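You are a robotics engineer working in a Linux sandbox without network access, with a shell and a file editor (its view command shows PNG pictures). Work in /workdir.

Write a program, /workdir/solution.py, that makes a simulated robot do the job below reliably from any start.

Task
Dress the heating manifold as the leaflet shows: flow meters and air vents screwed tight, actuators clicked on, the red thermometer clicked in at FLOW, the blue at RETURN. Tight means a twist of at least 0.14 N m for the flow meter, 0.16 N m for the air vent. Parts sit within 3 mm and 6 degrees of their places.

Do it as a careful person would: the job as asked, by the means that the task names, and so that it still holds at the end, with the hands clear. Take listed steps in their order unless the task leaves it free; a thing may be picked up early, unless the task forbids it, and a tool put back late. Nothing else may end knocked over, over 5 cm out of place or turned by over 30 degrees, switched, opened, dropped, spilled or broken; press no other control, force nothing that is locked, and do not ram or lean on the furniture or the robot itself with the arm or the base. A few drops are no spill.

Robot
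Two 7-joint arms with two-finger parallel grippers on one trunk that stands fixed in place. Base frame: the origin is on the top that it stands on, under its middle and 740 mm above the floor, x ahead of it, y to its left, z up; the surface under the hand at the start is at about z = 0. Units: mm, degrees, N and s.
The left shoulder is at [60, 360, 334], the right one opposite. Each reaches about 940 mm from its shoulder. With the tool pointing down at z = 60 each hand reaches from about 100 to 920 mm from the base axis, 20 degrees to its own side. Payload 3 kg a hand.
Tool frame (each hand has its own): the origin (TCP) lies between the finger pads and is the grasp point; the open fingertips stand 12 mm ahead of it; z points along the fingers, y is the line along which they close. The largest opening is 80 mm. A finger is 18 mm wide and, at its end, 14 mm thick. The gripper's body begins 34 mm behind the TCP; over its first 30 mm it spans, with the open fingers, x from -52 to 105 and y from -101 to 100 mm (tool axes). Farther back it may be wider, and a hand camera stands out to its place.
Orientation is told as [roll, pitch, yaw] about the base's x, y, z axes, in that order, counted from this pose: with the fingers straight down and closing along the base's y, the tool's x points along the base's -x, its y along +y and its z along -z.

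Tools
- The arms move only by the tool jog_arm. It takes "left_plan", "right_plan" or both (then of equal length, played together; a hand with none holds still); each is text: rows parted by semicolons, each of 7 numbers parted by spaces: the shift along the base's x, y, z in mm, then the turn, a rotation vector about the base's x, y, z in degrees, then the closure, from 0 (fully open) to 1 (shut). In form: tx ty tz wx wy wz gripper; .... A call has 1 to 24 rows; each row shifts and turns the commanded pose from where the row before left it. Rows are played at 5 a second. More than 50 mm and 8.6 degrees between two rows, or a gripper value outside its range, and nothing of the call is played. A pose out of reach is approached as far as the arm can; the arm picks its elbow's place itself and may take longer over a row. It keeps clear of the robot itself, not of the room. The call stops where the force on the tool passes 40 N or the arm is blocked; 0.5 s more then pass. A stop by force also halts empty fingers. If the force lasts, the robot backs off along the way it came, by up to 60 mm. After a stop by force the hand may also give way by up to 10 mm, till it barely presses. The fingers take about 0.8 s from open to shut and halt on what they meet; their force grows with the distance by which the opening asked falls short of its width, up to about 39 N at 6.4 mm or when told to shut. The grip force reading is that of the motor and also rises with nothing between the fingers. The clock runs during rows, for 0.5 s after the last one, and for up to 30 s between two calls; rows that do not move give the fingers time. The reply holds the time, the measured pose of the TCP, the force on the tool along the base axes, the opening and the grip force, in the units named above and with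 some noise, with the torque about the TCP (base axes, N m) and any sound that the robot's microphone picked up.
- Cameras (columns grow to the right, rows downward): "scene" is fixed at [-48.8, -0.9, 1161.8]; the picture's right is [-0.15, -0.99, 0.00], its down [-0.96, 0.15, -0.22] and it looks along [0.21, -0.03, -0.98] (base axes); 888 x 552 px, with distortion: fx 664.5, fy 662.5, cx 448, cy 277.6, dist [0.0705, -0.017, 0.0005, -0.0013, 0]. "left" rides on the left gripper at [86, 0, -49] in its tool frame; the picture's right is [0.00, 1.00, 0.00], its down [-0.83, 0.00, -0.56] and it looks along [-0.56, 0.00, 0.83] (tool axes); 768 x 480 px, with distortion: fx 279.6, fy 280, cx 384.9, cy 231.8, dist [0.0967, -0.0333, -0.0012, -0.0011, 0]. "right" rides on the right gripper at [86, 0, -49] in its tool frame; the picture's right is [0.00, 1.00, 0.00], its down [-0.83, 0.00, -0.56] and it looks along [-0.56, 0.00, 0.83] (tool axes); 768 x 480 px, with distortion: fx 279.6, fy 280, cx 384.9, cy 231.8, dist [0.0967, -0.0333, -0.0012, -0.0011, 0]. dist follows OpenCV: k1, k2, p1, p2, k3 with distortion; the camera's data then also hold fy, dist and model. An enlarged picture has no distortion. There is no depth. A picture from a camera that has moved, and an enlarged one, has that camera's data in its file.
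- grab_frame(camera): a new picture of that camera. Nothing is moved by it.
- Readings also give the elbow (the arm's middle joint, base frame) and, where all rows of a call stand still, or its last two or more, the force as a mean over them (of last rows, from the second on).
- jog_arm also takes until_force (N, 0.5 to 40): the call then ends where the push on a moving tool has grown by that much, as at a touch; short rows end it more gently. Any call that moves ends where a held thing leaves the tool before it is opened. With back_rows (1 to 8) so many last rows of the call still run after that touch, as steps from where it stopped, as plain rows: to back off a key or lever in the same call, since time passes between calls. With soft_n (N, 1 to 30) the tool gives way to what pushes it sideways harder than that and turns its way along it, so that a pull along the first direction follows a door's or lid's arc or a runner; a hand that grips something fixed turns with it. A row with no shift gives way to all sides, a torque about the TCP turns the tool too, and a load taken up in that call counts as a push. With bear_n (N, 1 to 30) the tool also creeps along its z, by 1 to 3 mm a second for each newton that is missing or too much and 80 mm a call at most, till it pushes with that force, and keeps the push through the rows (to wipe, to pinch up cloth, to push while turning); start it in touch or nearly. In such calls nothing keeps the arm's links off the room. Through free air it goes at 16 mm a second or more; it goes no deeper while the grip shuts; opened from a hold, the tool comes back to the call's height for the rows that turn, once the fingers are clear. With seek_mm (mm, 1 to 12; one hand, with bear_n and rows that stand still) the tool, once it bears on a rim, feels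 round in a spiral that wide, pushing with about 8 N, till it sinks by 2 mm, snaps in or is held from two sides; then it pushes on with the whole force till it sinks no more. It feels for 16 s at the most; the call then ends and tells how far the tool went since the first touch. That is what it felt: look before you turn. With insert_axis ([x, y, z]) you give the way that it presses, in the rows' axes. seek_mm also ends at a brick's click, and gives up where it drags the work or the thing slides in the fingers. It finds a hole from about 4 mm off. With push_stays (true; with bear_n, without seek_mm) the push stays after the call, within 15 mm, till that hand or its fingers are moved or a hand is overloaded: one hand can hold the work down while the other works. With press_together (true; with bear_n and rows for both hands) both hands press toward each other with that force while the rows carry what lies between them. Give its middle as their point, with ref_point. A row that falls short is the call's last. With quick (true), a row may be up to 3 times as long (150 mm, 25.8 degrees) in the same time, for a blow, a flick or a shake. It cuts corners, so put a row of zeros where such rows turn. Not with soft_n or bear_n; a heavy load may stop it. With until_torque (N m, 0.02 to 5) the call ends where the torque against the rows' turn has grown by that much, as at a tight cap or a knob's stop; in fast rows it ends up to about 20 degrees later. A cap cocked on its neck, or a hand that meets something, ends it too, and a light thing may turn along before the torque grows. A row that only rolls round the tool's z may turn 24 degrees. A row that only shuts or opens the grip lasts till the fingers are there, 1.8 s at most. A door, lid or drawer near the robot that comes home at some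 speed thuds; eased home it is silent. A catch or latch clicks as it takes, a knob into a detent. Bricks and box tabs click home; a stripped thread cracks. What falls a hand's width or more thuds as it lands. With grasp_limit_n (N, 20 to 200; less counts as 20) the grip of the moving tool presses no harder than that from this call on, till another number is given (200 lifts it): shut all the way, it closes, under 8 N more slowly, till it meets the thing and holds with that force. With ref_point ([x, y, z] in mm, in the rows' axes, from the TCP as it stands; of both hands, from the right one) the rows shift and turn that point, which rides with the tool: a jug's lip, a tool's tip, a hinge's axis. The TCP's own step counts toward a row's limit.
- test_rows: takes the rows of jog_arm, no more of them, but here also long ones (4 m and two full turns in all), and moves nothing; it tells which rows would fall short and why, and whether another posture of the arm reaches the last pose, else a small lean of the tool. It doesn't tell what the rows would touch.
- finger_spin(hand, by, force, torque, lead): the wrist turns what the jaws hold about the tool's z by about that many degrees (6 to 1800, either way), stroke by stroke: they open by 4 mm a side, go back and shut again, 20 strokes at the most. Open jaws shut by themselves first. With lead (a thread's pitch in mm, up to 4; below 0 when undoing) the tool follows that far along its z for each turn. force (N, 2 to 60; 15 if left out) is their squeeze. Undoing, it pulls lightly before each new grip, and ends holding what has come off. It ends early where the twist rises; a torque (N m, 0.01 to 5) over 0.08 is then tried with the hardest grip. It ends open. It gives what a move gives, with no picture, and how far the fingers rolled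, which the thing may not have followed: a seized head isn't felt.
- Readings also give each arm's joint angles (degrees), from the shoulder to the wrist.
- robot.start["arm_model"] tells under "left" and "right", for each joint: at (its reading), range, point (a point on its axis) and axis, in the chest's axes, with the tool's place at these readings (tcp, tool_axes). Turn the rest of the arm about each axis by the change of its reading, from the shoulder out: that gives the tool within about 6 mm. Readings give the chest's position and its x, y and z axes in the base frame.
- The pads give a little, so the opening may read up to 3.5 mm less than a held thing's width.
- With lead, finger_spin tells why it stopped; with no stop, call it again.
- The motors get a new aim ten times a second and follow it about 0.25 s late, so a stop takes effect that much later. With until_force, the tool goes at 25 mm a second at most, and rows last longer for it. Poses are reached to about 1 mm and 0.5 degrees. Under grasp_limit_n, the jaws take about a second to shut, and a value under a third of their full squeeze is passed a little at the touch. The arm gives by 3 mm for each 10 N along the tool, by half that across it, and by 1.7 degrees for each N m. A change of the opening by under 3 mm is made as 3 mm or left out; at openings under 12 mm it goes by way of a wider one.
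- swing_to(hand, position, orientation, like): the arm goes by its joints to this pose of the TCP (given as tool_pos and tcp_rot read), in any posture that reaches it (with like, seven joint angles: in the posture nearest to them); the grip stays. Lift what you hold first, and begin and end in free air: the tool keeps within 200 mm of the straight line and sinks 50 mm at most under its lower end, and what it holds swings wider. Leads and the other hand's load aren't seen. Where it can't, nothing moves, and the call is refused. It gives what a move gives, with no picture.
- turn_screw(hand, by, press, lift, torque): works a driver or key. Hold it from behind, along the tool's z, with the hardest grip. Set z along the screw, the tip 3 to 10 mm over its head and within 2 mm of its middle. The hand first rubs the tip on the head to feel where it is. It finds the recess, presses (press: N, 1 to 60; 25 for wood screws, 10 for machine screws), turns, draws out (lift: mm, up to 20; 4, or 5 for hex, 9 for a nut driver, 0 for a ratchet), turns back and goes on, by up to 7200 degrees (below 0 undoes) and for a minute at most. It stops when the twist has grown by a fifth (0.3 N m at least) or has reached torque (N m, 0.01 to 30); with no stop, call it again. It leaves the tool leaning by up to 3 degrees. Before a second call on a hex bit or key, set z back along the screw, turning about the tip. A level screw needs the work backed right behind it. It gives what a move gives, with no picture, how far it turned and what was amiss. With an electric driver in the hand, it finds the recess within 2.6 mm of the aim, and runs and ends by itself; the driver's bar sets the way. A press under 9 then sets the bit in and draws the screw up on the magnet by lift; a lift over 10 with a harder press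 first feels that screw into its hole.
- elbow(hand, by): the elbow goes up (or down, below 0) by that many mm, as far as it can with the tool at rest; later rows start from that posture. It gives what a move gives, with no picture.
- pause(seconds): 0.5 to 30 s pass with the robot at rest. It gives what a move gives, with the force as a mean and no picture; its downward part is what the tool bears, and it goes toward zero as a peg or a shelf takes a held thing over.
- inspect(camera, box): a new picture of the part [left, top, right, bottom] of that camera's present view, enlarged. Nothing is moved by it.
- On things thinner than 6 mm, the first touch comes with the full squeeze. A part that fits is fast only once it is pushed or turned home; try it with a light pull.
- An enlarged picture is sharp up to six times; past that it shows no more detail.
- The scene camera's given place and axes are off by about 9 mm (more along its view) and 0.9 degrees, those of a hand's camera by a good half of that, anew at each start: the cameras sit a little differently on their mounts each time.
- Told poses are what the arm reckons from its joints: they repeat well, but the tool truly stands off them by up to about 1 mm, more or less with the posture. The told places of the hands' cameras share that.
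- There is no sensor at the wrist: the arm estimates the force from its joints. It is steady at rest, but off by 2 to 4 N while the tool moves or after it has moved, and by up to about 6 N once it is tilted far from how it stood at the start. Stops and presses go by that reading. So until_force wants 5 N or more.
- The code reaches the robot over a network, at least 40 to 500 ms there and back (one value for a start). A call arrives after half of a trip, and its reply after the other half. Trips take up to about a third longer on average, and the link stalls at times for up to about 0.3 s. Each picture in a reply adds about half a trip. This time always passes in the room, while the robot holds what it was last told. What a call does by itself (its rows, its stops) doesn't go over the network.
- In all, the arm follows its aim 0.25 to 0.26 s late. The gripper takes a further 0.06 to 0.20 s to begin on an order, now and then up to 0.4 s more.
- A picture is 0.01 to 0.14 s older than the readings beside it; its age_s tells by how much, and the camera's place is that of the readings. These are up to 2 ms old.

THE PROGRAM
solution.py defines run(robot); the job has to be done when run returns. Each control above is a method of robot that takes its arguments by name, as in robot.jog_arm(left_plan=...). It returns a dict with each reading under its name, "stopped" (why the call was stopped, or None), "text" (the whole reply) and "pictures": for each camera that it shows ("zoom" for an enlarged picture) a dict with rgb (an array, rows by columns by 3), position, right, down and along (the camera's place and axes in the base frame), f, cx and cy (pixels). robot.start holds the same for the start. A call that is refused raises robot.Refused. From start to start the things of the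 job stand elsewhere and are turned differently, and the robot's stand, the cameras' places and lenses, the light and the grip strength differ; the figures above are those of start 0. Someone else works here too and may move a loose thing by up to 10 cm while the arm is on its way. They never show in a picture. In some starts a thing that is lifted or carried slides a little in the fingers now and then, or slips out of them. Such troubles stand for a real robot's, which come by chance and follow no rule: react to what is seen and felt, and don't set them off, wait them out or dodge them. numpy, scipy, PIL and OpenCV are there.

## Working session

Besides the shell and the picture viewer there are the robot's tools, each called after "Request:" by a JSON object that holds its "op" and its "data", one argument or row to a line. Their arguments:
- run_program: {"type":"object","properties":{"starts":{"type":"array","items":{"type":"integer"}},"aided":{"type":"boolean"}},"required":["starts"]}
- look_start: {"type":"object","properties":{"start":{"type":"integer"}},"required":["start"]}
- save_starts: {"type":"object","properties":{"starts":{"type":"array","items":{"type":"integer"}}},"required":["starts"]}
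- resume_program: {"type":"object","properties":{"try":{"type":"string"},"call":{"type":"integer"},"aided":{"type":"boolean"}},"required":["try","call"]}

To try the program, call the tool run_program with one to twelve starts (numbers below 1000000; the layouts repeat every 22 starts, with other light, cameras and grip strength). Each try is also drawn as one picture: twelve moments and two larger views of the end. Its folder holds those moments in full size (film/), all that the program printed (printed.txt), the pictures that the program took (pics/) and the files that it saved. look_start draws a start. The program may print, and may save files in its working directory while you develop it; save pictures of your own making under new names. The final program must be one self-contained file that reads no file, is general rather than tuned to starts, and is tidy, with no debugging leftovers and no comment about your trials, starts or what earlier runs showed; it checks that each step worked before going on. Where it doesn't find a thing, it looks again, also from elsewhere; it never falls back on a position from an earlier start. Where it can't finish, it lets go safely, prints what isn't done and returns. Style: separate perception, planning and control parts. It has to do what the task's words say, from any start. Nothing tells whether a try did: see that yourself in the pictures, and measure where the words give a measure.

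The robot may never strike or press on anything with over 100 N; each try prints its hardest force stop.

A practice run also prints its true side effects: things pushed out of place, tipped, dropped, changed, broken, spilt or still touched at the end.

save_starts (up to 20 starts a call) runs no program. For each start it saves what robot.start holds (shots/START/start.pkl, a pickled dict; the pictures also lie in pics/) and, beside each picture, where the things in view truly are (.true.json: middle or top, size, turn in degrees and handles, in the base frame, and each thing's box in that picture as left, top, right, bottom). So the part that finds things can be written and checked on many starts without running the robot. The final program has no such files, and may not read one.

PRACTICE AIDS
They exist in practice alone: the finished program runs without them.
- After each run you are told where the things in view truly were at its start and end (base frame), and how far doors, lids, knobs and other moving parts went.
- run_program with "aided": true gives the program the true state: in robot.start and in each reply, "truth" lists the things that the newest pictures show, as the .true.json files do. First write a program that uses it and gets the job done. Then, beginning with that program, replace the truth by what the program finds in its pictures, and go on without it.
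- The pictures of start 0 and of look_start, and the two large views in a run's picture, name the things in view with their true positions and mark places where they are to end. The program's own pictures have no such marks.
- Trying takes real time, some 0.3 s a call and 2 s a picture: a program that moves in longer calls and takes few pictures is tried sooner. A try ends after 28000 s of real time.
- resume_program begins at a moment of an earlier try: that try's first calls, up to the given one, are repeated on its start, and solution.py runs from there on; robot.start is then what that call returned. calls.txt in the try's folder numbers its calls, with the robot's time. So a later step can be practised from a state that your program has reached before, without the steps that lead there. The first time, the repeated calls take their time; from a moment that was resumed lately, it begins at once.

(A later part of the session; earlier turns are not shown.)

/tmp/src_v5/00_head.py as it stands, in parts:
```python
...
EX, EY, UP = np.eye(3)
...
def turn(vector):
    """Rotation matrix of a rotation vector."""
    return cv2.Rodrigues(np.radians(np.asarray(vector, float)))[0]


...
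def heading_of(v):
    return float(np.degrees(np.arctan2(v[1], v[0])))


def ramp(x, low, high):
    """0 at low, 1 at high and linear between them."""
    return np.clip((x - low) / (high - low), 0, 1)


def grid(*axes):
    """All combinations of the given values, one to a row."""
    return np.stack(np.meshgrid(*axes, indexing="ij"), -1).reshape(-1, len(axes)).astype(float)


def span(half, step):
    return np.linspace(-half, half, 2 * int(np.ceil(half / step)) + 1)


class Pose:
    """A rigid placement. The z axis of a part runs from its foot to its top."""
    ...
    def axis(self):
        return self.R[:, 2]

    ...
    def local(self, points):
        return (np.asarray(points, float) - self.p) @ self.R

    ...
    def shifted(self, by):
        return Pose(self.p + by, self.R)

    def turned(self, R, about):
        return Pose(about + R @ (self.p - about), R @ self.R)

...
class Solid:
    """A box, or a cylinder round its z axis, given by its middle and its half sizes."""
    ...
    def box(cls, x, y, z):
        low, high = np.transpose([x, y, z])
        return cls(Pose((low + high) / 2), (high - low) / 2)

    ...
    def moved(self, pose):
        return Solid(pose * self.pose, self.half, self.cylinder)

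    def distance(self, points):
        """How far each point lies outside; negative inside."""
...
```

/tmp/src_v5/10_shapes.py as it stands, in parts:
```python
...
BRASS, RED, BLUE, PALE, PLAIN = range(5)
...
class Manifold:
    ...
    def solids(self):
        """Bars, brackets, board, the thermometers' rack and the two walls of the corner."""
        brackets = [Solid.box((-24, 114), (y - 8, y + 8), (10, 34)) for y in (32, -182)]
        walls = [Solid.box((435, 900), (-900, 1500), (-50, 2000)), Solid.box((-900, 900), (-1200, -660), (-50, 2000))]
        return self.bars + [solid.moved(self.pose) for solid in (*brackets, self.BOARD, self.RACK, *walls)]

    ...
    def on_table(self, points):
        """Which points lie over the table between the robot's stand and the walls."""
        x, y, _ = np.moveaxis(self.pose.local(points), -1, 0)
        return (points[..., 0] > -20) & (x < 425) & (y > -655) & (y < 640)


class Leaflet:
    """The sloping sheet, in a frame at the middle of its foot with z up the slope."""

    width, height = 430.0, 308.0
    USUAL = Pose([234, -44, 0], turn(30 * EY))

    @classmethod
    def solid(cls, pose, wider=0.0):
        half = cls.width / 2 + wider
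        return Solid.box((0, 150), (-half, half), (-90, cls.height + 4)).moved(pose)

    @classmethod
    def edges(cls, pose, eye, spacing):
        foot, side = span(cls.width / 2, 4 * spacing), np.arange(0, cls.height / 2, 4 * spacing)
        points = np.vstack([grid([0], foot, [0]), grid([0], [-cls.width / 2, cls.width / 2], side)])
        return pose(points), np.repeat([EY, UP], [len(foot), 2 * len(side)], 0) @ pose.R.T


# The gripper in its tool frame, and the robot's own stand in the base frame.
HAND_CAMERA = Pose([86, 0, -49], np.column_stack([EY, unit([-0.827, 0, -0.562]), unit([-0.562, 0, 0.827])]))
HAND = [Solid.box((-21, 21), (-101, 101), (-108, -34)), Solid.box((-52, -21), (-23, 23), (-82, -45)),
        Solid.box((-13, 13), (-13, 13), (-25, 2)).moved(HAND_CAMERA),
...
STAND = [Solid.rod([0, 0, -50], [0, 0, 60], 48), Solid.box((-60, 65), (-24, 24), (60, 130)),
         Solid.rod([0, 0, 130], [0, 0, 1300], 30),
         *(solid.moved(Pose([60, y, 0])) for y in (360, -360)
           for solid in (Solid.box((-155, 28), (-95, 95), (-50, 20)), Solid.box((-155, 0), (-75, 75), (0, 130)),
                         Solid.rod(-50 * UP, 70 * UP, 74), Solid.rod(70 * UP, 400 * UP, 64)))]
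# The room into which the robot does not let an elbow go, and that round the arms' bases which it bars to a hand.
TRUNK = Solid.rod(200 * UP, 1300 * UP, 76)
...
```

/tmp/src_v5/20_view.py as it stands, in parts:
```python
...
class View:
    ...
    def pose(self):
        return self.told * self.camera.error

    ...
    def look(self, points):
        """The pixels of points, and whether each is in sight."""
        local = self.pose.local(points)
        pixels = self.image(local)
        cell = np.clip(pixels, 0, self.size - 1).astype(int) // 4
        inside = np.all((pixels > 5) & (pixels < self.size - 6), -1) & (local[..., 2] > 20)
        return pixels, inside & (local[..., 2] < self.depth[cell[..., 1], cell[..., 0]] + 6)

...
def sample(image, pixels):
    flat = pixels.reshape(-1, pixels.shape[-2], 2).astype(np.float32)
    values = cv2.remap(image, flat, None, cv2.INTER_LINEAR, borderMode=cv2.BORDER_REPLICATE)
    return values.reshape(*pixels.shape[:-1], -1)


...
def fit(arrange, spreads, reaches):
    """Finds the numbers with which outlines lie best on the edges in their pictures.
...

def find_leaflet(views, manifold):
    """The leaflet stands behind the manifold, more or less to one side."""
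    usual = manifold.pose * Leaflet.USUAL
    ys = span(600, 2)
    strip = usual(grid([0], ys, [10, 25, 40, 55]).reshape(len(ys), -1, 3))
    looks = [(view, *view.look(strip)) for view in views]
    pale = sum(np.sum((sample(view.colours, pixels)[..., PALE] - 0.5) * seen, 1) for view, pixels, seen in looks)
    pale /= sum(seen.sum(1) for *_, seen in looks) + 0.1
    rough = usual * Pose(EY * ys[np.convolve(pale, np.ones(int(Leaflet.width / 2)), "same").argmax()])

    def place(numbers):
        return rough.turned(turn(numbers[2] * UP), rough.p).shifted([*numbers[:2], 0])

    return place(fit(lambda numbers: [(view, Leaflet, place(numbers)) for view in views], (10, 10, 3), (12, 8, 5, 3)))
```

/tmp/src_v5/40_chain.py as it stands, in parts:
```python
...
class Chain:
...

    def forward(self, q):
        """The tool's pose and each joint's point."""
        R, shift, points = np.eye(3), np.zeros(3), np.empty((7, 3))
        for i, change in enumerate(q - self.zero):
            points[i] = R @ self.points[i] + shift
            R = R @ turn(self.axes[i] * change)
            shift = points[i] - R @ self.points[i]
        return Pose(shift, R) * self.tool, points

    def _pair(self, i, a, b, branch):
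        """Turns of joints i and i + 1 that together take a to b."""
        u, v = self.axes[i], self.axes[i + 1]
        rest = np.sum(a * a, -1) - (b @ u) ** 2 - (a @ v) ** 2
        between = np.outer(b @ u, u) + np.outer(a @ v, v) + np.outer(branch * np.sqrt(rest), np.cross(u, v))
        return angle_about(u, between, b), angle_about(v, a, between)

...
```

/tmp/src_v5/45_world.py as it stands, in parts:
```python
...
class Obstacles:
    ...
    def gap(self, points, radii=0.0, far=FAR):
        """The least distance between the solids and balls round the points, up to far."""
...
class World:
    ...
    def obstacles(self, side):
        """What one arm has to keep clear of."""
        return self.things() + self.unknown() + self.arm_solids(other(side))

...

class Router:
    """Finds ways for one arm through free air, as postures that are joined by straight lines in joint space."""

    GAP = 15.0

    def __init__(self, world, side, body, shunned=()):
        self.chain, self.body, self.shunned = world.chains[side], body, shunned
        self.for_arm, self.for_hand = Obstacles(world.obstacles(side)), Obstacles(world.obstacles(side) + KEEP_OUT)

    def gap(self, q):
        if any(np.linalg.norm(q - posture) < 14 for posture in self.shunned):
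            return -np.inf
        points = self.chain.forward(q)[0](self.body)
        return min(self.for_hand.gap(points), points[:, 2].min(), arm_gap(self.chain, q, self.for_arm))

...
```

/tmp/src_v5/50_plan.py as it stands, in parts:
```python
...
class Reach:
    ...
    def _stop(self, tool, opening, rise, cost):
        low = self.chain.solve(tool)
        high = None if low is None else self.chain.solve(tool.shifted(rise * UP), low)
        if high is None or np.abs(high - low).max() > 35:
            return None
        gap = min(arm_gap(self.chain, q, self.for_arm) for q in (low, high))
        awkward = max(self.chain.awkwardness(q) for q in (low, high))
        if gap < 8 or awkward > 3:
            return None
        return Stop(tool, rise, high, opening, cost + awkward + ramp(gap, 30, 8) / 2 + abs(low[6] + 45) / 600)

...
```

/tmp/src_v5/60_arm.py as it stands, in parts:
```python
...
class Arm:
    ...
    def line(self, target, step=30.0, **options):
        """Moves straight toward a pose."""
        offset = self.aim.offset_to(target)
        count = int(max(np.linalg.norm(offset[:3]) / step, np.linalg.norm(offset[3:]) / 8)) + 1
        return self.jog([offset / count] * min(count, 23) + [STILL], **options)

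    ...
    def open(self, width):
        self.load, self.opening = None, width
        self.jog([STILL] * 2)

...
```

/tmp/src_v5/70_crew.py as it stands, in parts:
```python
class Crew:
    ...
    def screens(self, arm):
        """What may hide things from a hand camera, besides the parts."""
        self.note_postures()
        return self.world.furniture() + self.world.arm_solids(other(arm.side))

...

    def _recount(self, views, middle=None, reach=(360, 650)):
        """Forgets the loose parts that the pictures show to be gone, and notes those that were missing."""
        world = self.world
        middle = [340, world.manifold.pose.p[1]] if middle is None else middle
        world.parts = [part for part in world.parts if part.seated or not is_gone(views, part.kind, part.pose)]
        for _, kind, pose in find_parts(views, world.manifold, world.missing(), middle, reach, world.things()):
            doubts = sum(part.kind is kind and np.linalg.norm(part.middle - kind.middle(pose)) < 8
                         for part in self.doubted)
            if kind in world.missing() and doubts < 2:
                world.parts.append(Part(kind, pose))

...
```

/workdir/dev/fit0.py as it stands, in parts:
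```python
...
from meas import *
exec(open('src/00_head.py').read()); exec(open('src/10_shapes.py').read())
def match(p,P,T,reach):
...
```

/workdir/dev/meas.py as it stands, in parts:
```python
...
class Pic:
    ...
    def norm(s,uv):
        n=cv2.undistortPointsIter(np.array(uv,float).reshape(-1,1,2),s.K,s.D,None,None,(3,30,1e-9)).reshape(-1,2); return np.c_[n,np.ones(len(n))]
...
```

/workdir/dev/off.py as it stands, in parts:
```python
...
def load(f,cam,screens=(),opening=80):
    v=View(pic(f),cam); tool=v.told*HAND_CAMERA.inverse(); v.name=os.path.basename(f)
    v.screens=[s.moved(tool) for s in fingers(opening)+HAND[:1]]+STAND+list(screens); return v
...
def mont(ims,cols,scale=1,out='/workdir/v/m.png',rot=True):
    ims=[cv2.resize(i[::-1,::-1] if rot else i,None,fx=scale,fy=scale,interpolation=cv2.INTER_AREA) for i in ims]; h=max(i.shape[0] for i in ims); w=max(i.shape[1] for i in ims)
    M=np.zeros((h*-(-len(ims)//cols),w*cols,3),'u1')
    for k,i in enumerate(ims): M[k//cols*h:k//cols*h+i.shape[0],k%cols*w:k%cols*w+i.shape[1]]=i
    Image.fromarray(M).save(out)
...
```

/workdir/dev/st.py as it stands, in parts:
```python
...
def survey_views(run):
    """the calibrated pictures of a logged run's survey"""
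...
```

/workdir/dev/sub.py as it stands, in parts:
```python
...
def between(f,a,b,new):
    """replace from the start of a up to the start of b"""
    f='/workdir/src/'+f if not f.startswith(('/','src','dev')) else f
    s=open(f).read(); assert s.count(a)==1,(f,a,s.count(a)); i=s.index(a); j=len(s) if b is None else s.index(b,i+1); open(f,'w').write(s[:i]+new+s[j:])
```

```bash
cd /workdir; export OMP_NUM_THREADS=1 OPENBLAS_NUM_THREADS=1; cat dev/slips.py; python3 dev/slips.py | cut -c1-220; cat dev/eval_plan.py dev/why.py dev/sub.py
```

```text
import glob,re,numpy as np
num=lambda s:np.array([float(x) for x in re.findall(r'-?\d+\.?\d*',s)])
for f in sorted(glob.glob('runs/*/log.txt')):
    L=open(f).read().split('\n')
    if not L or not L[0].startswith(('[1]','[0]')): continue
    for i,l in enumerate(L):
        m=re.search(r'TROUBLE the (.*) slipped',l)
        if not m: continue
        kind=m[1]; p=num(re.search(r't=\d+ \[([^\]]*)\]',L[i-1])[1]); mv=[x for x in L[:i] if 'MOVE' in x]
        end=None
        for x in L[i:]:
            if 'RECOUNT' in x:
                new=x.split(' new ')[1].split('missing')[0]
                k=re.search(r"\('"+kind+r"', \[([^\]]*)\], (\d+)",new)
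                if k: end=(num(k[1]),k[2]); break
        print(f[5:16],l.split()[0],kind[:12].ljust(12),L[i-1].split()[2][:5],p,'->',end, None if end is None else round(np.linalg.norm((end[0]-p)[:2])), re.search(r'(left|right) \S+( t\S+)?',mv[-1])[0] if mv else '')
026_start22 [303] flow meter   swing [379.4 235.8 110.6] -> None None right h42 t72
026_start22 [525] locking coll swing [235.2 -35.7 111.6] -> None None left h20 t0.0
026_start22 [802] actuator     swing [ 317.2 -516.3   86.5] -> None None right h35 t70
035_start27 [62] air vent     jog_a [ 467.9 -206.4   81.1] -> (array([ 428., -213.,   27.]), '0') 40 left h28 t110
035_start27 [238] flow meter   jog_a [533.6 240.1  81.7] -> (array([490., 275.,  11.]), '97') 56 left h42 t72
035_start27 [293] flow meter   jog_a [475.6 285.3  81.3] -> (array([495., 284.,  11.]), '97') 19 right h42 t72
035_start27 [1089] red thermome l [386.   76.1 151.2] -> (array([452., 265.,  16.]), '180') 200 left h25 t60
035_start27 [1539] actuator     swing [ 448.  -239.2  184.4] -> (array([ 484., -229.,   26.]), '180') 37 left h35 t70
039_start44 [230] flow meter   jog_a [374.6 -65.2 168.9] -> None None left h44 t0
039_start44 [282] flow meter   jog_a [376.  -62.9 169. ] -> None None left h44 t0
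039_start44 [326] flow meter   jog_a [375.5 -64.5 168.3] -> None None left h44 t0
039_start44 [573] air vent     swing [ 462.5 -201.5  117. ] -> (array([ 465., -202.,   27.]), '0') 3 left h37 t0
039_start44 [619] air vent     swing [ 383.6 -228.7  131.9] -> None None left h37 t0
039_start44 [667] air vent     jog_a [ 375.3 -226.   158.2] -> None None left h37 t0
039_start44 [769] air vent     jog_a [ 371.4 -228.   131.3] -> None None left h37 t0
039_start50 [321] flow meter   jog_a [385.3 -65.1 171.2] -> (array([446., 205.,  11.]), '97') 277 right h44 t0
039_start50 [413] flow meter   swing [378.1 -63.4 155.1] -> (array([254., 105.,  11.]), '97') 209 right h44 t0
039_start50 [934] flow meter   jog_a [ 386.3 -156.2  138.7] -> (array([393., 206.,  11.]), '97') 362 right h44 t0
039_start50 [1100] flow meter   swing [450.9 136.5 121.4] -> (array([393., 206.,  11.]), '97') 90 left h44 t0
039_start50 [2396] adapter ring jog_a [ 216.9 -197.6   80.5] -> (array([ 210., -209.,    6.]), '0') 13 left h9.5 t-15
041_start44 [312] flow meter   swing [303.  268.6  80.9] -> (array([168., 233.,  11.]), '97') 140 right h42 t72
041_start44 [739] adapter ring jog_a [483.6 300.5  39.7] -> (array([479., 301.,   6.]), '0') 5 left h9.5 t25
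041_start54 [62] flow meter   swing [249.1 191.4 120.8] -> (array([187., 193.,  11.]), '97') 62 right h11 t110
044_start56 [351] air vent     swing [491.1 342.3  77.6] -> (array([439., 368.,  16.]), '90') 58 left h34 t70
044_start56 [810] actuator     jog_a [ 479.2 -499.2   75.4] -> (array([ 478., -508.,   26.]), '0') 9 right h38 t0
044_start58 [339] flow meter   swing [267.3 197.1 161.1] -> (array([254., 191.,  11.]), '97') 15 right h42 t72
044_start58 [839] actuator     swing [ 399.3 -376.4  177.4] -> (array([ 156., -422.,   20.]), '90') 248 right h38 t0
044_start59 [223] flow meter   swing [403.3 354.5  78.6] -> (array([300., 312.,  11.]), '97') 112 left h42 t72
044_start59 [241] flow meter   jog_a [302.2 329.5  59.8] -> (array([312., 324.,  11.]), '97') 11 left h42 t72
044_start59 [268] flow meter   swing [423.3 566.5  62.1] -> (array([365., 639.,  11.]), '97') 93 left h42 t72
044_start59 [299] flow meter   jog_a [441.4 561.7  49.1] -> (array([428., 549.,  11.]), '97') 18 left h42 t72
044_start59 [337] flow meter   swing [509.3 426.5 197. ] -> (array([468., 469.,  11.]), '97') 59 left h44 t0
044_start59 [772] locking coll jog_a [480.  350.   55.9] -> (array([480., 349.,   8.]), '0') 1 left h20 t0
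044_start59 [1021] actuator     jog_a [ 574.  -337.    85.4] -> None None right h35 t70
044_start60 [125] flow meter   jog_a [446.5 544.9  46.1] -> (array([430., 544.,  11.]), '97') 17 left h42 t72
044_start60 [214] flow meter   jog_a [475.2 236.7  40.6] -> (array([459., 240.,  11.]), '97') 17 left h46 t-90
044_start60 [668] adapter ring jog_a [ 180.  -200.3   78.4] -> (array([ 183., -201.,    6.]), '0') 3 left h14 t0
exec(open('/workdir/dev/off.py').read())
from multiprocessing import Pool
def world_of(f):
    D=pickle.load(open(f,'rb')); s=start(D['start']%22)
    w=World({h:Chain(s['arm_model'][h],Pose(s['chest position'],np.transpose(s['chest axes']))) for h in HANDS})
    w.manifold=Manifold(Pose(*D['manifold'])); w.leaflet=Pose(*D['leaflet']); w.surveyed=True; w.joints={h:w.parked(h) for h in HANDS}
    w.parts=[Part([k for k in KINDS if k.name==n][0],Pose(p,R)) for n,p,R in D['parts']]
    for p in w.parts:
        t=p.kind.settled(angle_between(p.pose.axis,UP))
        if not 20<t<70: p.pose=p.kind.resting(w.manifold.ground(p.middle),heading_of(p.pose.axis),t)
    return w
def show(w,mv,routes=True):
    c=max(mv.pick.cost,mv.put.cost); sd=mv.side; k=mv.part.kind; g=mv.grip; rs=[]; was=mv.part.pose.p
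    w.joints[other(sd)]=w.parked(other(sd))
    if routes:
        r1=Router(w,sd,hand_points(round(mv.pick.opening))).route(w.joints[sd],mv.pick.joints); w.parts.remove(mv.part)
        r2=1 if isinstance(g,Hook) else Router(w,sd,np.vstack([hand_points(g.width),load_points(k,mv.held)])).route(mv.pick.joints,mv.put.joints); w.joints[sd]=mv.put.joints; w.parts.append(mv.part)
    mv.part.pose=mv.goal if mv.seat or isinstance(g,Hook) else k.resting(w.manifold.ground(k.middle(mv.goal)),heading_of(mv.goal.axis),k.settled(g.release)); mv.part.seated=bool(mv.seat)
    if mv.seat: mv.seat.part=mv.part; mv.part.pose=mv.seat.pose
    if routes: rs=r1,r2,Router(w,sd,hand_points(round(mv.put.opening))).route(w.joints[sd],w.parked(sd))
    gs='DRAG%s'%(mv.goal.p-was)[:2].round() if isinstance(g,Hook) else f'P{g.above:g}' if isinstance(g,Pinch) else (f'{g.tilt:g}' if g.tilt else '')+(f's{g.skew:g}' if g.skew else '')+(f'r{g.roll:g}' if g.roll else '')
    return ' '+sd[0].upper()+(k.name.split()[-1][0] if k not in DIALS else 'T')+('' if mv.seat else '^' if mv.goal.axis[2]>.8 else '~')+gs+(f'({mv.pick.cost:.1f},{mv.put.cost:.1f})' if c>1.5 else '')+''.join(f'!R{i}' for i,r in enumerate(rs,1) if r is None)
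def desc(L): return str([(p.middle.round().astype(int).tolist()[:2],round(heading_of(p.pose.axis)),round(angle_between(p.pose.axis,UP))) for p in L])
def one(f):
    w=world_of(f); o=os.path.basename(f)[:-4]+': '; t0=time.time(); worst=0; A=Agenda(w); n=0
    while A.todo and n<45:
        n+=1; t=time.time(); mv=A.next_move(); worst=max(worst,time.time()-t)
        if mv is None:
            seat=A.todo[0]; o+=f' **NO {seat.name} '+desc(w.loose(seat.kind))
            for p in w.loose(seat.kind): w.parts.remove(p)
            for s in A.todo:
                if s.kind is seat.kind: s.part=Part(s.kind,s.pose,True); w.parts.append(s.part)
        else: o+=show(w,mv)
    return o+f'  [{n} moves {time.time()-t0:.0f}s max {worst:.0f}s]'
if __name__=='__main__':
    fs=sorted(glob.glob('/workdir/dev/worlds/*.pkl'),key=lambda f:int(os.path.basename(f)[:-4]))
    with Pool(2) as p:
        for o in p.imap(one,[f for f in fs if len(sys.argv)<2 or os.path.basename(f)[:-4] in sys.argv]): print(o,flush=True)
# why.py "[(layout,(x,y),filled)]"
exec(open('/workdir/dev/eval_plan.py').read().split("if __name__")[0])
from collections import Counter
def why(r,tool,width,rise):
    if tool.axis[2]>-.25: return 'up'
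    P=tool(hand_points(round(width+5)))
    if P[:,2].min()<1: return 'table'
    Q=np.vstack([P,P+rise*UP,P+rise/2*UP])
    if r.room(tool,width,rise) is None:
        i=int(np.argmin([s.distance(Q).min() for s in r.for_hand.solids])); D=r.for_hand.solids[i].distance(Q); return 'hit%d@%s:%.0f'%(i,','.join('%d'%x for x in tool.local(P[D.argmin()%len(P)])),D.min())
    low=r.chain.solve(tool)
    if low is None: return 'ik'
    high=r.chain.solve(tool.shifted(rise*UP),low)
    if high is None or np.abs(high-low).max()>35: return 'ik2'
    gap=min(arm_gap(r.chain,q,r.for_arm) for q in (low,high)); aw=max(r.chain.awkwardness(q) for q in (low,high))
    if gap<8: return 'arm:%.0f'%gap
    return ('awk:%.1f'%-aw) if aw>3 else 'OK:%.1f'%-r._stop(tool,width,rise,0).cost
def plot(w,p,R=260):
    im=np.full((520,520,3),255,'u1'); c=p.middle; sc=260/R
    for s in w.things()+KEEP_OUT:
        P=s.surface(4 if s.half.max()<300 else 12); P=P[(P[:,2]>0)&(P[:,2]<200)]
        for q in P: cv2.circle(im,(int(260-(q[1]-c[1])*sc),int(260-(q[0]-c[0])*sc)),0,(int(q[2]),80,200-int(q[2])),-1)
    return im
def case(n,xy,filled):
    w=world_of(f'/workdir/dev/worlds/{n}.pkl'); p=min(w.parts,key=lambda p:np.linalg.norm(p.middle[:2]-xy)); S=leaflet_steps(w.manifold); done={s.kind for s in S[:filled]}
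    w.parts=[q for q in w.parts if q is p or q.kind not in done|{p.kind}]+[Part(s.kind,s.pose,True) for s in S[:filled]]
    print('=====',n,p.kind.name,p.middle,'local',w.manifold.pose.local(p.middle),'axis',p.pose.axis,'leaflet',w.manifold.pose.local(w.leaflet.p)); IM.append(plot(w,p))
    for sd in HANDS:
        r=Reach(w,sd,w.things([p])); res=[]
        for T,tag in ((FITTING,'fit'),(STANDING,'stand'),(SHIFTING,'shift')):
            for g in T[p.kind]:
                for t in g.taking(p.kind,p.pose):
                    if r.chain.solve(t) is None: continue
                    res.append((why(r,t,g.straddle,65),tag,(g.height,g.tilt,g.skew,g.roll) if isinstance(g,Grip) else ('P',g.above,round(angle_between(t.axis,-UP))),round(heading_of(t.R[:,0]))))
        print(sd,Counter(re.match(r'[a-zA-Z]+\d*',x[0])[0] for x in res).most_common())
        for pre in ('OK','awk','arm','hit'):
            for x in sorted([x for x in res if x[0].startswith(pre)],key=lambda x:-float(x[0].split(':')[1]))[:3]: print('    ',*x)
    return w,p
if __name__=='__main__':
    IM=[]
    for a in eval(sys.argv[1]): w,p=case(*a)
    print({i:(s.pose.p.round().tolist()) for i,s in enumerate(w.furniture())}); mont(IM,3,rot=False)
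def sub(f,a,b):
    f='/workdir/src/'+f if not f.startswith(('/','src','dev')) else f
    s=open(f).read(); assert s.count(a)==1,(f,a[:80],s.count(a)); open(f,'w').write(s.replace(a,b))
def between(f,a,b,new):
    """replace from the start of a up to the start of b"""
    f='/workdir/src/'+f if not f.startswith(('/','src','dev')) else f
    s=open(f).read(); assert s.count(a)==1,(f,a,s.count(a)); i=s.index(a); j=len(s) if b is None else s.index(b,i+1); open(f,'w').write(s[:i]+new+s[j:])
```

```bash
cd /workdir; export OMP_NUM_THREADS=1 OPENBLAS_NUM_THREADS=1; cat > dev/ortho.py <<'E'
exec(open('/workdir/dev/st.py').read())
def ortho(W,m,xr,yr,res=1.0,z=0):
    xs=np.arange(xr[1],xr[0],-res); ys=np.arange(yr[1],yr[0],-res); P=m.pose(grid(xs,ys,[z]).reshape(len(xs),-1,3)); best=np.zeros(P.shape[:2]); im=np.zeros((*P.shape[:2],3),'u1')
    for v in W:
        px,seen=v.look(P); d=v.pose.p-P; q=seen*d[...,2]/np.linalg.norm(d,axis=2)**2; c=sample(v.rgb,px); im[q>best]=c[q>best]; best=np.maximum(best,q)
    im=(255*(im/255.)**.7).astype('u1')
    for x in range(-400,700,100):
        i=int((xr[1]-x)/res); cv2.line(im,(0,i),(im.shape[1],i),(0,255,255),1); cv2.putText(im,str(x),(2,i-2),0,.4,(0,255,255))
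    for y in range(-900,900,100):
        j=int((yr[1]-y)/res); cv2.line(im,(j,0),(j,im.shape[0]),(0,255,255),1); cv2.putText(im,str(y),(j+2,12),0,.4,(0,255,255))
    return im
if __name__=='__main__':
    ims=[]
    for run in sys.argv[1:]:
        w,W=survey_views(run); print(w.manifold.pose.p,heading_of(w.manifold.pose.R[:,0]),w.manifold.pose.local(w.leaflet.p))
        for v in W: v.screens=v.screens[:9]+STAND
        ims.append(ortho(W,w.manifold,(-450,520),(-750,900),1.3))
    mont(ims,1,rot=False)
E
python3 dev/ortho.py 044_start59 044_start55
```

```text
[284.23  35.59   0.  ] 0.03546539254542604 [227.09 -44.89   0.  ]
[284.21 135.26   0.  ] 0.010813592561733415 [235.56 -81.08   0.  ]
```

View /workdir/v/m.png

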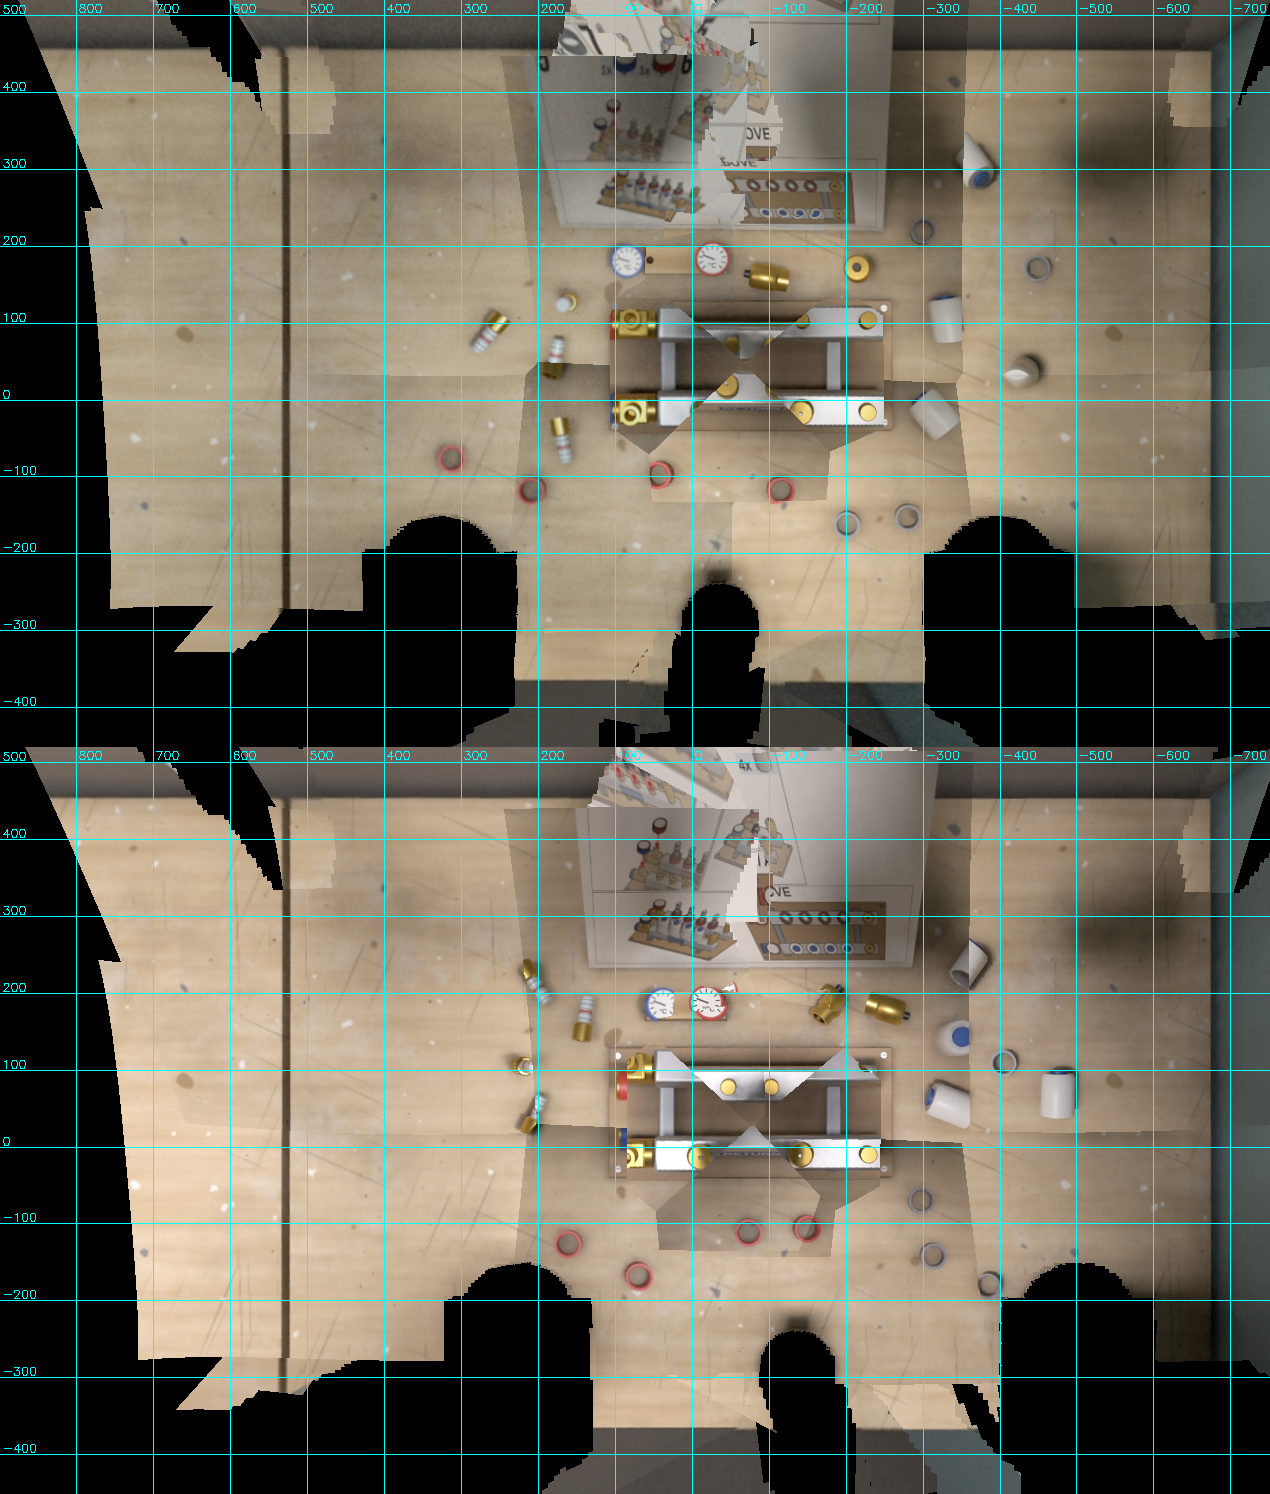

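```bash
cd /workdir; export OMP_NUM_THREADS=1 OPENBLAS_NUM_THREADS=1; ls shots | tr '\n' ' '; python3 - <<'E'
import json,glob
for n in (15,11,0):
    for f in glob.glob(f'/workdir/shots/{n}/pics/*scene.true.json'):
        J=json.load(open(f)); L=J if isinstance(J,list) else J.get('things',J)
        print(n,[t for t in L if 'leaflet' in str(t.get('name'))])
E
grep -n "Leaflet\.\|\.forward(" src/*.py dev/log.py dev/st.py dev/eval_plan.py dev/why.py | cut -c1-150
```

```text
0 1 10 11 12 13 14 15 16 17 18 19 2 20 21 22 23 24 25 26 27 28 29 3 30 31 32 33 34 35 36 37 38 39 4 5 6 7 8 9 15 []
11 []
0 []
src/20_view.py:245:    usual = manifold.pose * Leaflet.USUAL
src/20_view.py:251:    rough = usual * Pose(EY * ys[np.convolve(pale, np.ones(int(Leaflet.width / 2)), "same").argmax()])
src/45_world.py:71:        leaflet = [Leaflet.solid(self.leaflet)] if self.leaflet else []
src/45_world.py:81:        return [low, Leaflet.solid((self.manifold.pose * Leaflet.USUAL).shifted(-20 * EX), wider=150)]
src/45_world.py:89:        tool, points = self.chains[side].forward(joints)
src/45_world.py:119:    tool, points = chain.forward(q)
src/45_world.py:138:        points = self.chain.forward(q)[0](self.body)
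src/45_world.py:159:        tool, shoulder = self.chain.forward(q)[0], self.chain.shoulder
src/60_arm.py:136:        target = self.chain.forward(q)[0]
```

```bash
cd /workdir; export OMP_NUM_THREADS=1 OPENBLAS_NUM_THREADS=1; python3 - <<'E'
import sys; sys.path.insert(0,'dev'); from sub import *
# arm model
sub('10_shapes.py','''# The room into which the robot''','''# Balls that cover an arm from the elbow to the hand: a joint, the way from its point along its own axis and along
# the next one (after the last, the tool's y), and a radius. The forearm ends in a blade that stands out to one side.
ARM = np.array([(2, -60, 0, 60), (3, -57, 0, 58), (3, 0, 0, 58), (3, 57, 0, 58), (4, -324, 0, 58), (4, -275, 0, 60),
                (4, -220, 0, 58), (4, -145, 12, 52), (4, -70, 8, 54), (4, 0, 0, 55), (4, -180, 48, 45), (4, -125, 70, 46),
                (4, -65, 82, 46), (4, 0, 80, 53), (4, 0, 40, 56), (6, -143, 0, 48), (6, -107, 0, 50),
                (6, -25, 55, 32), (6, -25, -55, 32)])
# The room into which the robot''')
between('40_chain.py','    def forward(self, q):','    def _pair','''    def skeleton(self, q):
        """The tool's pose, and each joint's point and axis."""
        R, shift, points, axes = np.eye(3), np.zeros(3), np.empty((7, 3)), np.empty((7, 3))
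        for i, change in enumerate(q - self.zero):
            points[i], axes[i] = R @ self.points[i] + shift, R @ self.axes[i]
            R = R @ turn(self.axes[i] * change)
            shift = points[i] - R @ self.points[i]
        return Pose(shift, R) * self.tool, points, axes

    def forward(self, q):
        return self.skeleton(q)[0]

''')
sub('45_world.py',"tool, points = self.chains[side].forward(joints)","tool, points, _ = self.chains[side].skeleton(joints)")
between('45_world.py','    tool, points = chain.forward(q)','\n\nclass Router','''    tool, points, axes = chain.skeleton(q)
    joint, axes, radii = ARM[:, 0], np.vstack([axes, tool.R[:, 1]]), ARM[:, 3]
    balls = points[joint] + ARM[:, 1:2] * axes[joint] + ARM[:, 2:3] * axes[joint + 1]
    trunk = TRUNK.distance(points[3] + np.outer([0, 1 / 6, 1 / 3], points[4] - points[3])).min() - 78
    return min(obstacles.gap(balls, radii), np.min(balls[:, 2] - radii), trunk)
''')
sub('45_world.py',"self.chain.forward(q)[0](self.body)","self.chain.forward(q)(self.body)")
sub('45_world.py',"self.chain.forward(q)[0], self","self.chain.forward(q), self")
sub('60_arm.py',"self.chain.forward(q)[0]","self.chain.forward(q)")
sub('50_plan.py',"if gap < 8 or awkward > 3:","if gap < 10 or awkward > 3:")
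sub('50_plan.py',"ramp(gap, 30, 8) / 2","ramp(gap, 35, 10) / 2")
# walls
sub('10_shapes.py',"Solid.box((435, 900), (-900, 1500), (-50, 2000)), Solid.box((-900, 900), (-1200, -660), (-50, 2000))","Solid.box((451, 900), (-900, 1500), (-50, 2000)), Solid.box((-900, 900), (-1200, -671), (-50, 2000))")
sub('10_shapes.py',"(points[..., 0] > -20) & (x < 425) & (y > -655) & (y < 640)","(points[..., 0] > -20) & (x < 456) & (y > -676) & (y < 740)")
sub('70_crew.py',"def _recount(self, views, middle=None, reach=(360, 650)):","def _recount(self, views, middle=None, reach=(385, 710)):")
sub('70_crew.py',"middle = [340, world.manifold.pose.p[1]] if middle is None else middle","middle = world.manifold.pose([75, 32, 0]) if middle is None else middle")
E
grep -n "on_table" src/*.py; python3 - <<'E'
import json,glob
f=glob.glob('/workdir/shots/15/pics/*scene.true.json')[0]; J=json.load(open(f)); L=J if isinstance(J,list) else J.get('things',J); print([t.get('name') for t in L]); print(L[-1])
E
```

```text
src/10_shapes.py:180:    def on_table(self, points):
src/30_find.py:114:            if manifold.on_table(pose.p) and not sunk_in(kind, pose, taken):
['locking collar', 'adapter ring', 'locking collar', 'adapter ring', 'locking collar', 'adapter ring', 'locking collar', 'adapter ring', 'flow meter', 'valve actuator', 'flow meter', 'valve actuator', 'flow meter', 'valve actuator', 'flow meter', 'valve actuator']
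{'name': 'valve actuator', 'centre': [581.0, -334.0, 21.0], 'size': [41.0, 41.0, 53.0], 'yaw': -95.0, 'tilt': 90, 'foot_top_z': [0.0, 41.0], 'box': [551, 186, 576, 209]}
```

```bash
cd /workdir; export OMP_NUM_THREADS=1 OPENBLAS_NUM_THREADS=1; python3 - <<'E'
import sys; sys.path.insert(0,'dev'); from sub import *
between('10_shapes.py','class Leaflet:','\n\n# The gripper in its tool frame','''class Leaflet:
    """The sloping sheet and its props, in a frame at the middle of its foot with z up the slope."""

    width, height = 424.0, 308.0
    USUAL = Pose([234, -44, 0], turn(30 * EY))
    SHEET = Solid.box((-2, 6), (-width / 2 - 4, width / 2 + 4), (-10, height + 4))
    PROPS = Solid.box((0, 150), (-width / 2 + 75, width / 2 - 75), (-90, height))
    ANYWHERE = Solid.box((-20, 150), (-365, 365), (-90, height + 15))

    @classmethod
    def outline(cls, spacing):
        """Points along the foot and the lower half of the sides, and the directions that lead out of the sheet."""
        foot, side = span(cls.width / 2, spacing), np.arange(0, cls.height / 2, spacing)
        points = np.vstack([grid([0], foot, [0]), grid([0], [-cls.width / 2, cls.width / 2], side)])
        return points, np.repeat([-UP, -EY, EY], [len(foot), len(side), len(side)], 0)

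    @classmethod
    def edges(cls, pose, eye, spacing):
        points, outward = cls.outline(4 * spacing)
        return pose(points), np.cross(outward, EX) @ pose.R.T
''')
between('20_view.py','def find_leaflet',None,'''def find_leaflet(views, manifold):
    """The leaflet stands behind the manifold, more or less to one side. It is pale, and the table round it is not."""

    def paleness(points):
        looks = [(view, *view.look(points)) for view in views]
        total = sum((sample(view.colours, pixels)[..., PALE] - 0.5) * seen for view, pixels, seen in looks)
        return np.mean(total / (sum(seen for *_, seen in looks) + 0.1), 1)

    def place(pose, numbers):
        return pose.turned(turn(numbers[2] * UP), pose.p).shifted([*numbers[:2], 0])

    usual, ys = manifold.pose * Leaflet.USUAL, span(600, 2)
    pale = paleness(usual(grid([0], ys, [10, 25, 40, 55]).reshape(len(ys), -1, 3)))
    rough = usual * Pose(EY * ys[np.convolve(pale, np.ones(int(Leaflet.width / 2)), "same").argmax()])
    poses = [place(rough, numbers) for numbers in grid(span(21, 3), span(15, 3), span(7, 1))]
    points, outward = Leaflet.outline(20)
    inside, outside = (paleness(np.array([pose(points + way * outward) for pose in poses])) for way in (-3, 3))
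    near = poses[np.argmax(inside - outside)]
    return place(near, fit(lambda numbers: [(view, Leaflet, place(near, numbers)) for view in views], (3, 3, 1), (3, 2)))


''')
sub('45_world.py',"leaflet = [Leaflet.solid(self.leaflet)] if self.leaflet else []","leaflet = [solid.moved(self.leaflet) for solid in (Leaflet.SHEET, Leaflet.PROPS)] if self.leaflet else []")
sub('45_world.py',"Leaflet.solid((self.manifold.pose * Leaflet.USUAL).shifted(-20 * EX), wider=150)","Leaflet.ANYWHERE.moved(self.manifold.pose * Leaflet.USUAL)")
E
cat > /tmp/a.py <<'E'
exec(open('/workdir/dev/st.py').read())
ims=[]
for run in sys.argv[1:]:
    w,W=survey_views(run); t0=time.time(); L=find_leaflet(W,w.manifold); m=w.manifold.pose
    print(run,'old',m.local(w.leaflet.p)[:2],round(heading_of(w.leaflet.R[:,1])-90,1),'new',m.local(L.p)[:2],round(heading_of(L.R[:,1])-90,1),round(time.time()-t0,1))
    zs=np.arange(330,-30,-1.); ys=np.arange(240,-240,-1.); P=L(grid([0],ys,zs).reshape(len(ys),len(zs),3).transpose(1,0,2)); best=np.zeros(P.shape[:2]); im=np.zeros((*P.shape[:2],3),'u1')
    for v in W:
        px,seen=v.look(P); d=v.pose.p-P; q=seen*(d@-L.R[:,0])/np.linalg.norm(d,axis=2)**2; c=sample(v.rgb,px); im[q>best]=c[q>best]; best=np.maximum(best,q)
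    im=(255*(im/255.)**.7).astype('u1'); h=int(Leaflet.width/2); cv2.rectangle(im,(240-h,330),(240+h,330-int(Leaflet.height)),(255,0,0),1); ims.append(im)
mont(ims,3,rot=False)
E
python3 /tmp/a.py 044_start59 044_start55 044_start56 044_start58 044_start60 041_start44 041_start50 041_start52 041_start53
```

```text
044_start59 old [227.09 -44.89] 1.0 new [223.82 -30.65] -0.7 1.4
044_start55 old [235.56 -81.08] 0.5 new [234.54 -80.1 ] 0.0 1.3
044_start56 old [249.14 -40.84] 0.5 new [248.47 -41.28] 0.3 1.3
044_start58 old [ 244.49 -112.19] 1.6 new [ 241.3  -104.82] -0.1 1.2
044_start60 old [236.71 -89.99] 3.2 new [236.27 -94.78] 3.2 1.2
041_start44 old [241.62 -41.83] 0.5 new [240.87 -44.59] 0.2 1.3
041_start50 old [242.92 -54.49] 1.3 new [242.91 -62.48] 1.5 1.3
041_start52 old [248.62 -90.85] 0.4 new [248.34 -80.04] 0.2 1.3
041_start53 old [236.74 -79.56] 1.0 new [234.64 -77.54] -0.0 1.3
```

View /workdir/v/m.png

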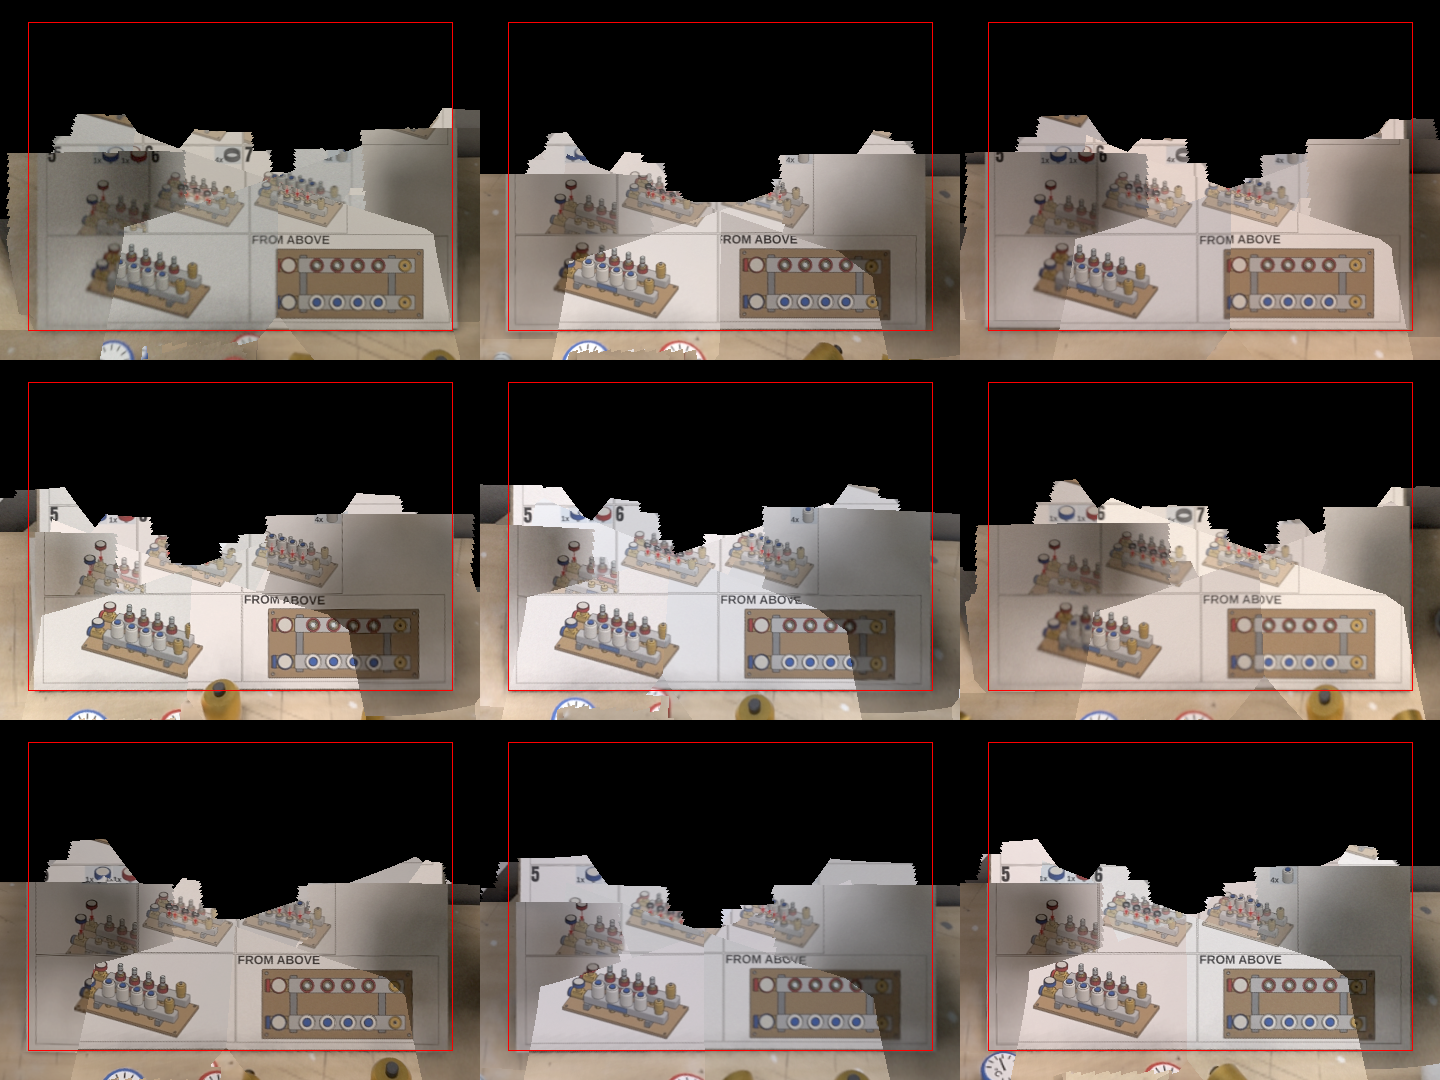

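```bash
cd /workdir; export OMP_NUM_THREADS=1 OPENBLAS_NUM_THREADS=1; python3 - <<'E'
import sys; sys.path.insert(0,'dev'); from sub import *
sub('10_shapes.py',"width, height = 424.0, 308.0","width, height = 420.0, 308.0")
sub('10_shapes.py',"(-width / 2 - 4, width / 2 + 4)","(-width / 2 - 5, width / 2 + 5)")
between('10_shapes.py','''
    @classmethod
    def edges(cls, pose, eye, spacing):
        points, outward''','\n\n# The gripper in its tool frame','')
between('20_view.py','def find_leaflet',None,'''def find_leaflet(views, manifold):
    """The leaflet stands behind the manifold, more or less to one side. What lies on it is pale in all pictures."""

    def paleness(points):
        looks = [(view, *view.look(points)) for view in views]
        pale = np.min([np.where(seen, sample(view.colours, pixels)[..., PALE], 2) for view, pixels, seen in looks], 0)
        return np.mean(np.where(pale > 1, 0.5, pale), 1)

    usual, ys = manifold.pose * Leaflet.USUAL, span(600, 2)
    pale = paleness(usual(grid([0], ys, [10, 25, 40, 55]).reshape(len(ys), -1, 3)))
    pose = usual * Pose(EY * ys[np.convolve(pale - 0.5, np.ones(int(Leaflet.width / 2)), "same").argmax()])
    points, outward = Leaflet.outline(15)
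    for step in (4, 1):
        poses = [pose.turned(turn(angle * UP), pose.p).shifted([x, y, 0])
                 for x, y, angle in grid(span(6, 1), span(6, 1), span(2, 0.4)) * step]
        inside, outside = (paleness(np.array([pose(points + way * outward) for pose in poses])) for way in (-step - 1, step + 1))
        pose = poses[np.argmax(inside - outside)]
    return pose


''')
E
python3 /tmp/a.py 044_start59 044_start55 044_start56 044_start58 044_start60 041_start44 041_start50 041_start52 041_start53
```

```text
044_start59 old [227.09 -44.89] 1.0 new [227. -37.] -0.4 1.7
044_start55 old [235.56 -81.08] 0.5 new [238. -74.] -0.4 1.6
044_start56 old [249.14 -40.84] 0.5 new [253.01 -34.04] -0.3 1.5
044_start58 old [ 244.49 -112.19] 1.6 new [ 245.   -108.01] -0.4 1.5
044_start60 old [236.71 -89.99] 3.2 new [ 239. -100.] 2.8 1.6
041_start44 old [241.62 -41.83] 0.5 new [245.   -43.03] 0.2 1.5
041_start50 old [242.92 -54.49] 1.3 new [247.   -58.01] 1.2 1.5
041_start52 old [248.62 -90.85] 0.4 new [252.   -92.99] -0.4 1.5
041_start53 old [236.74 -79.56] 1.0 new [239. -82.] -0.8 1.5
```

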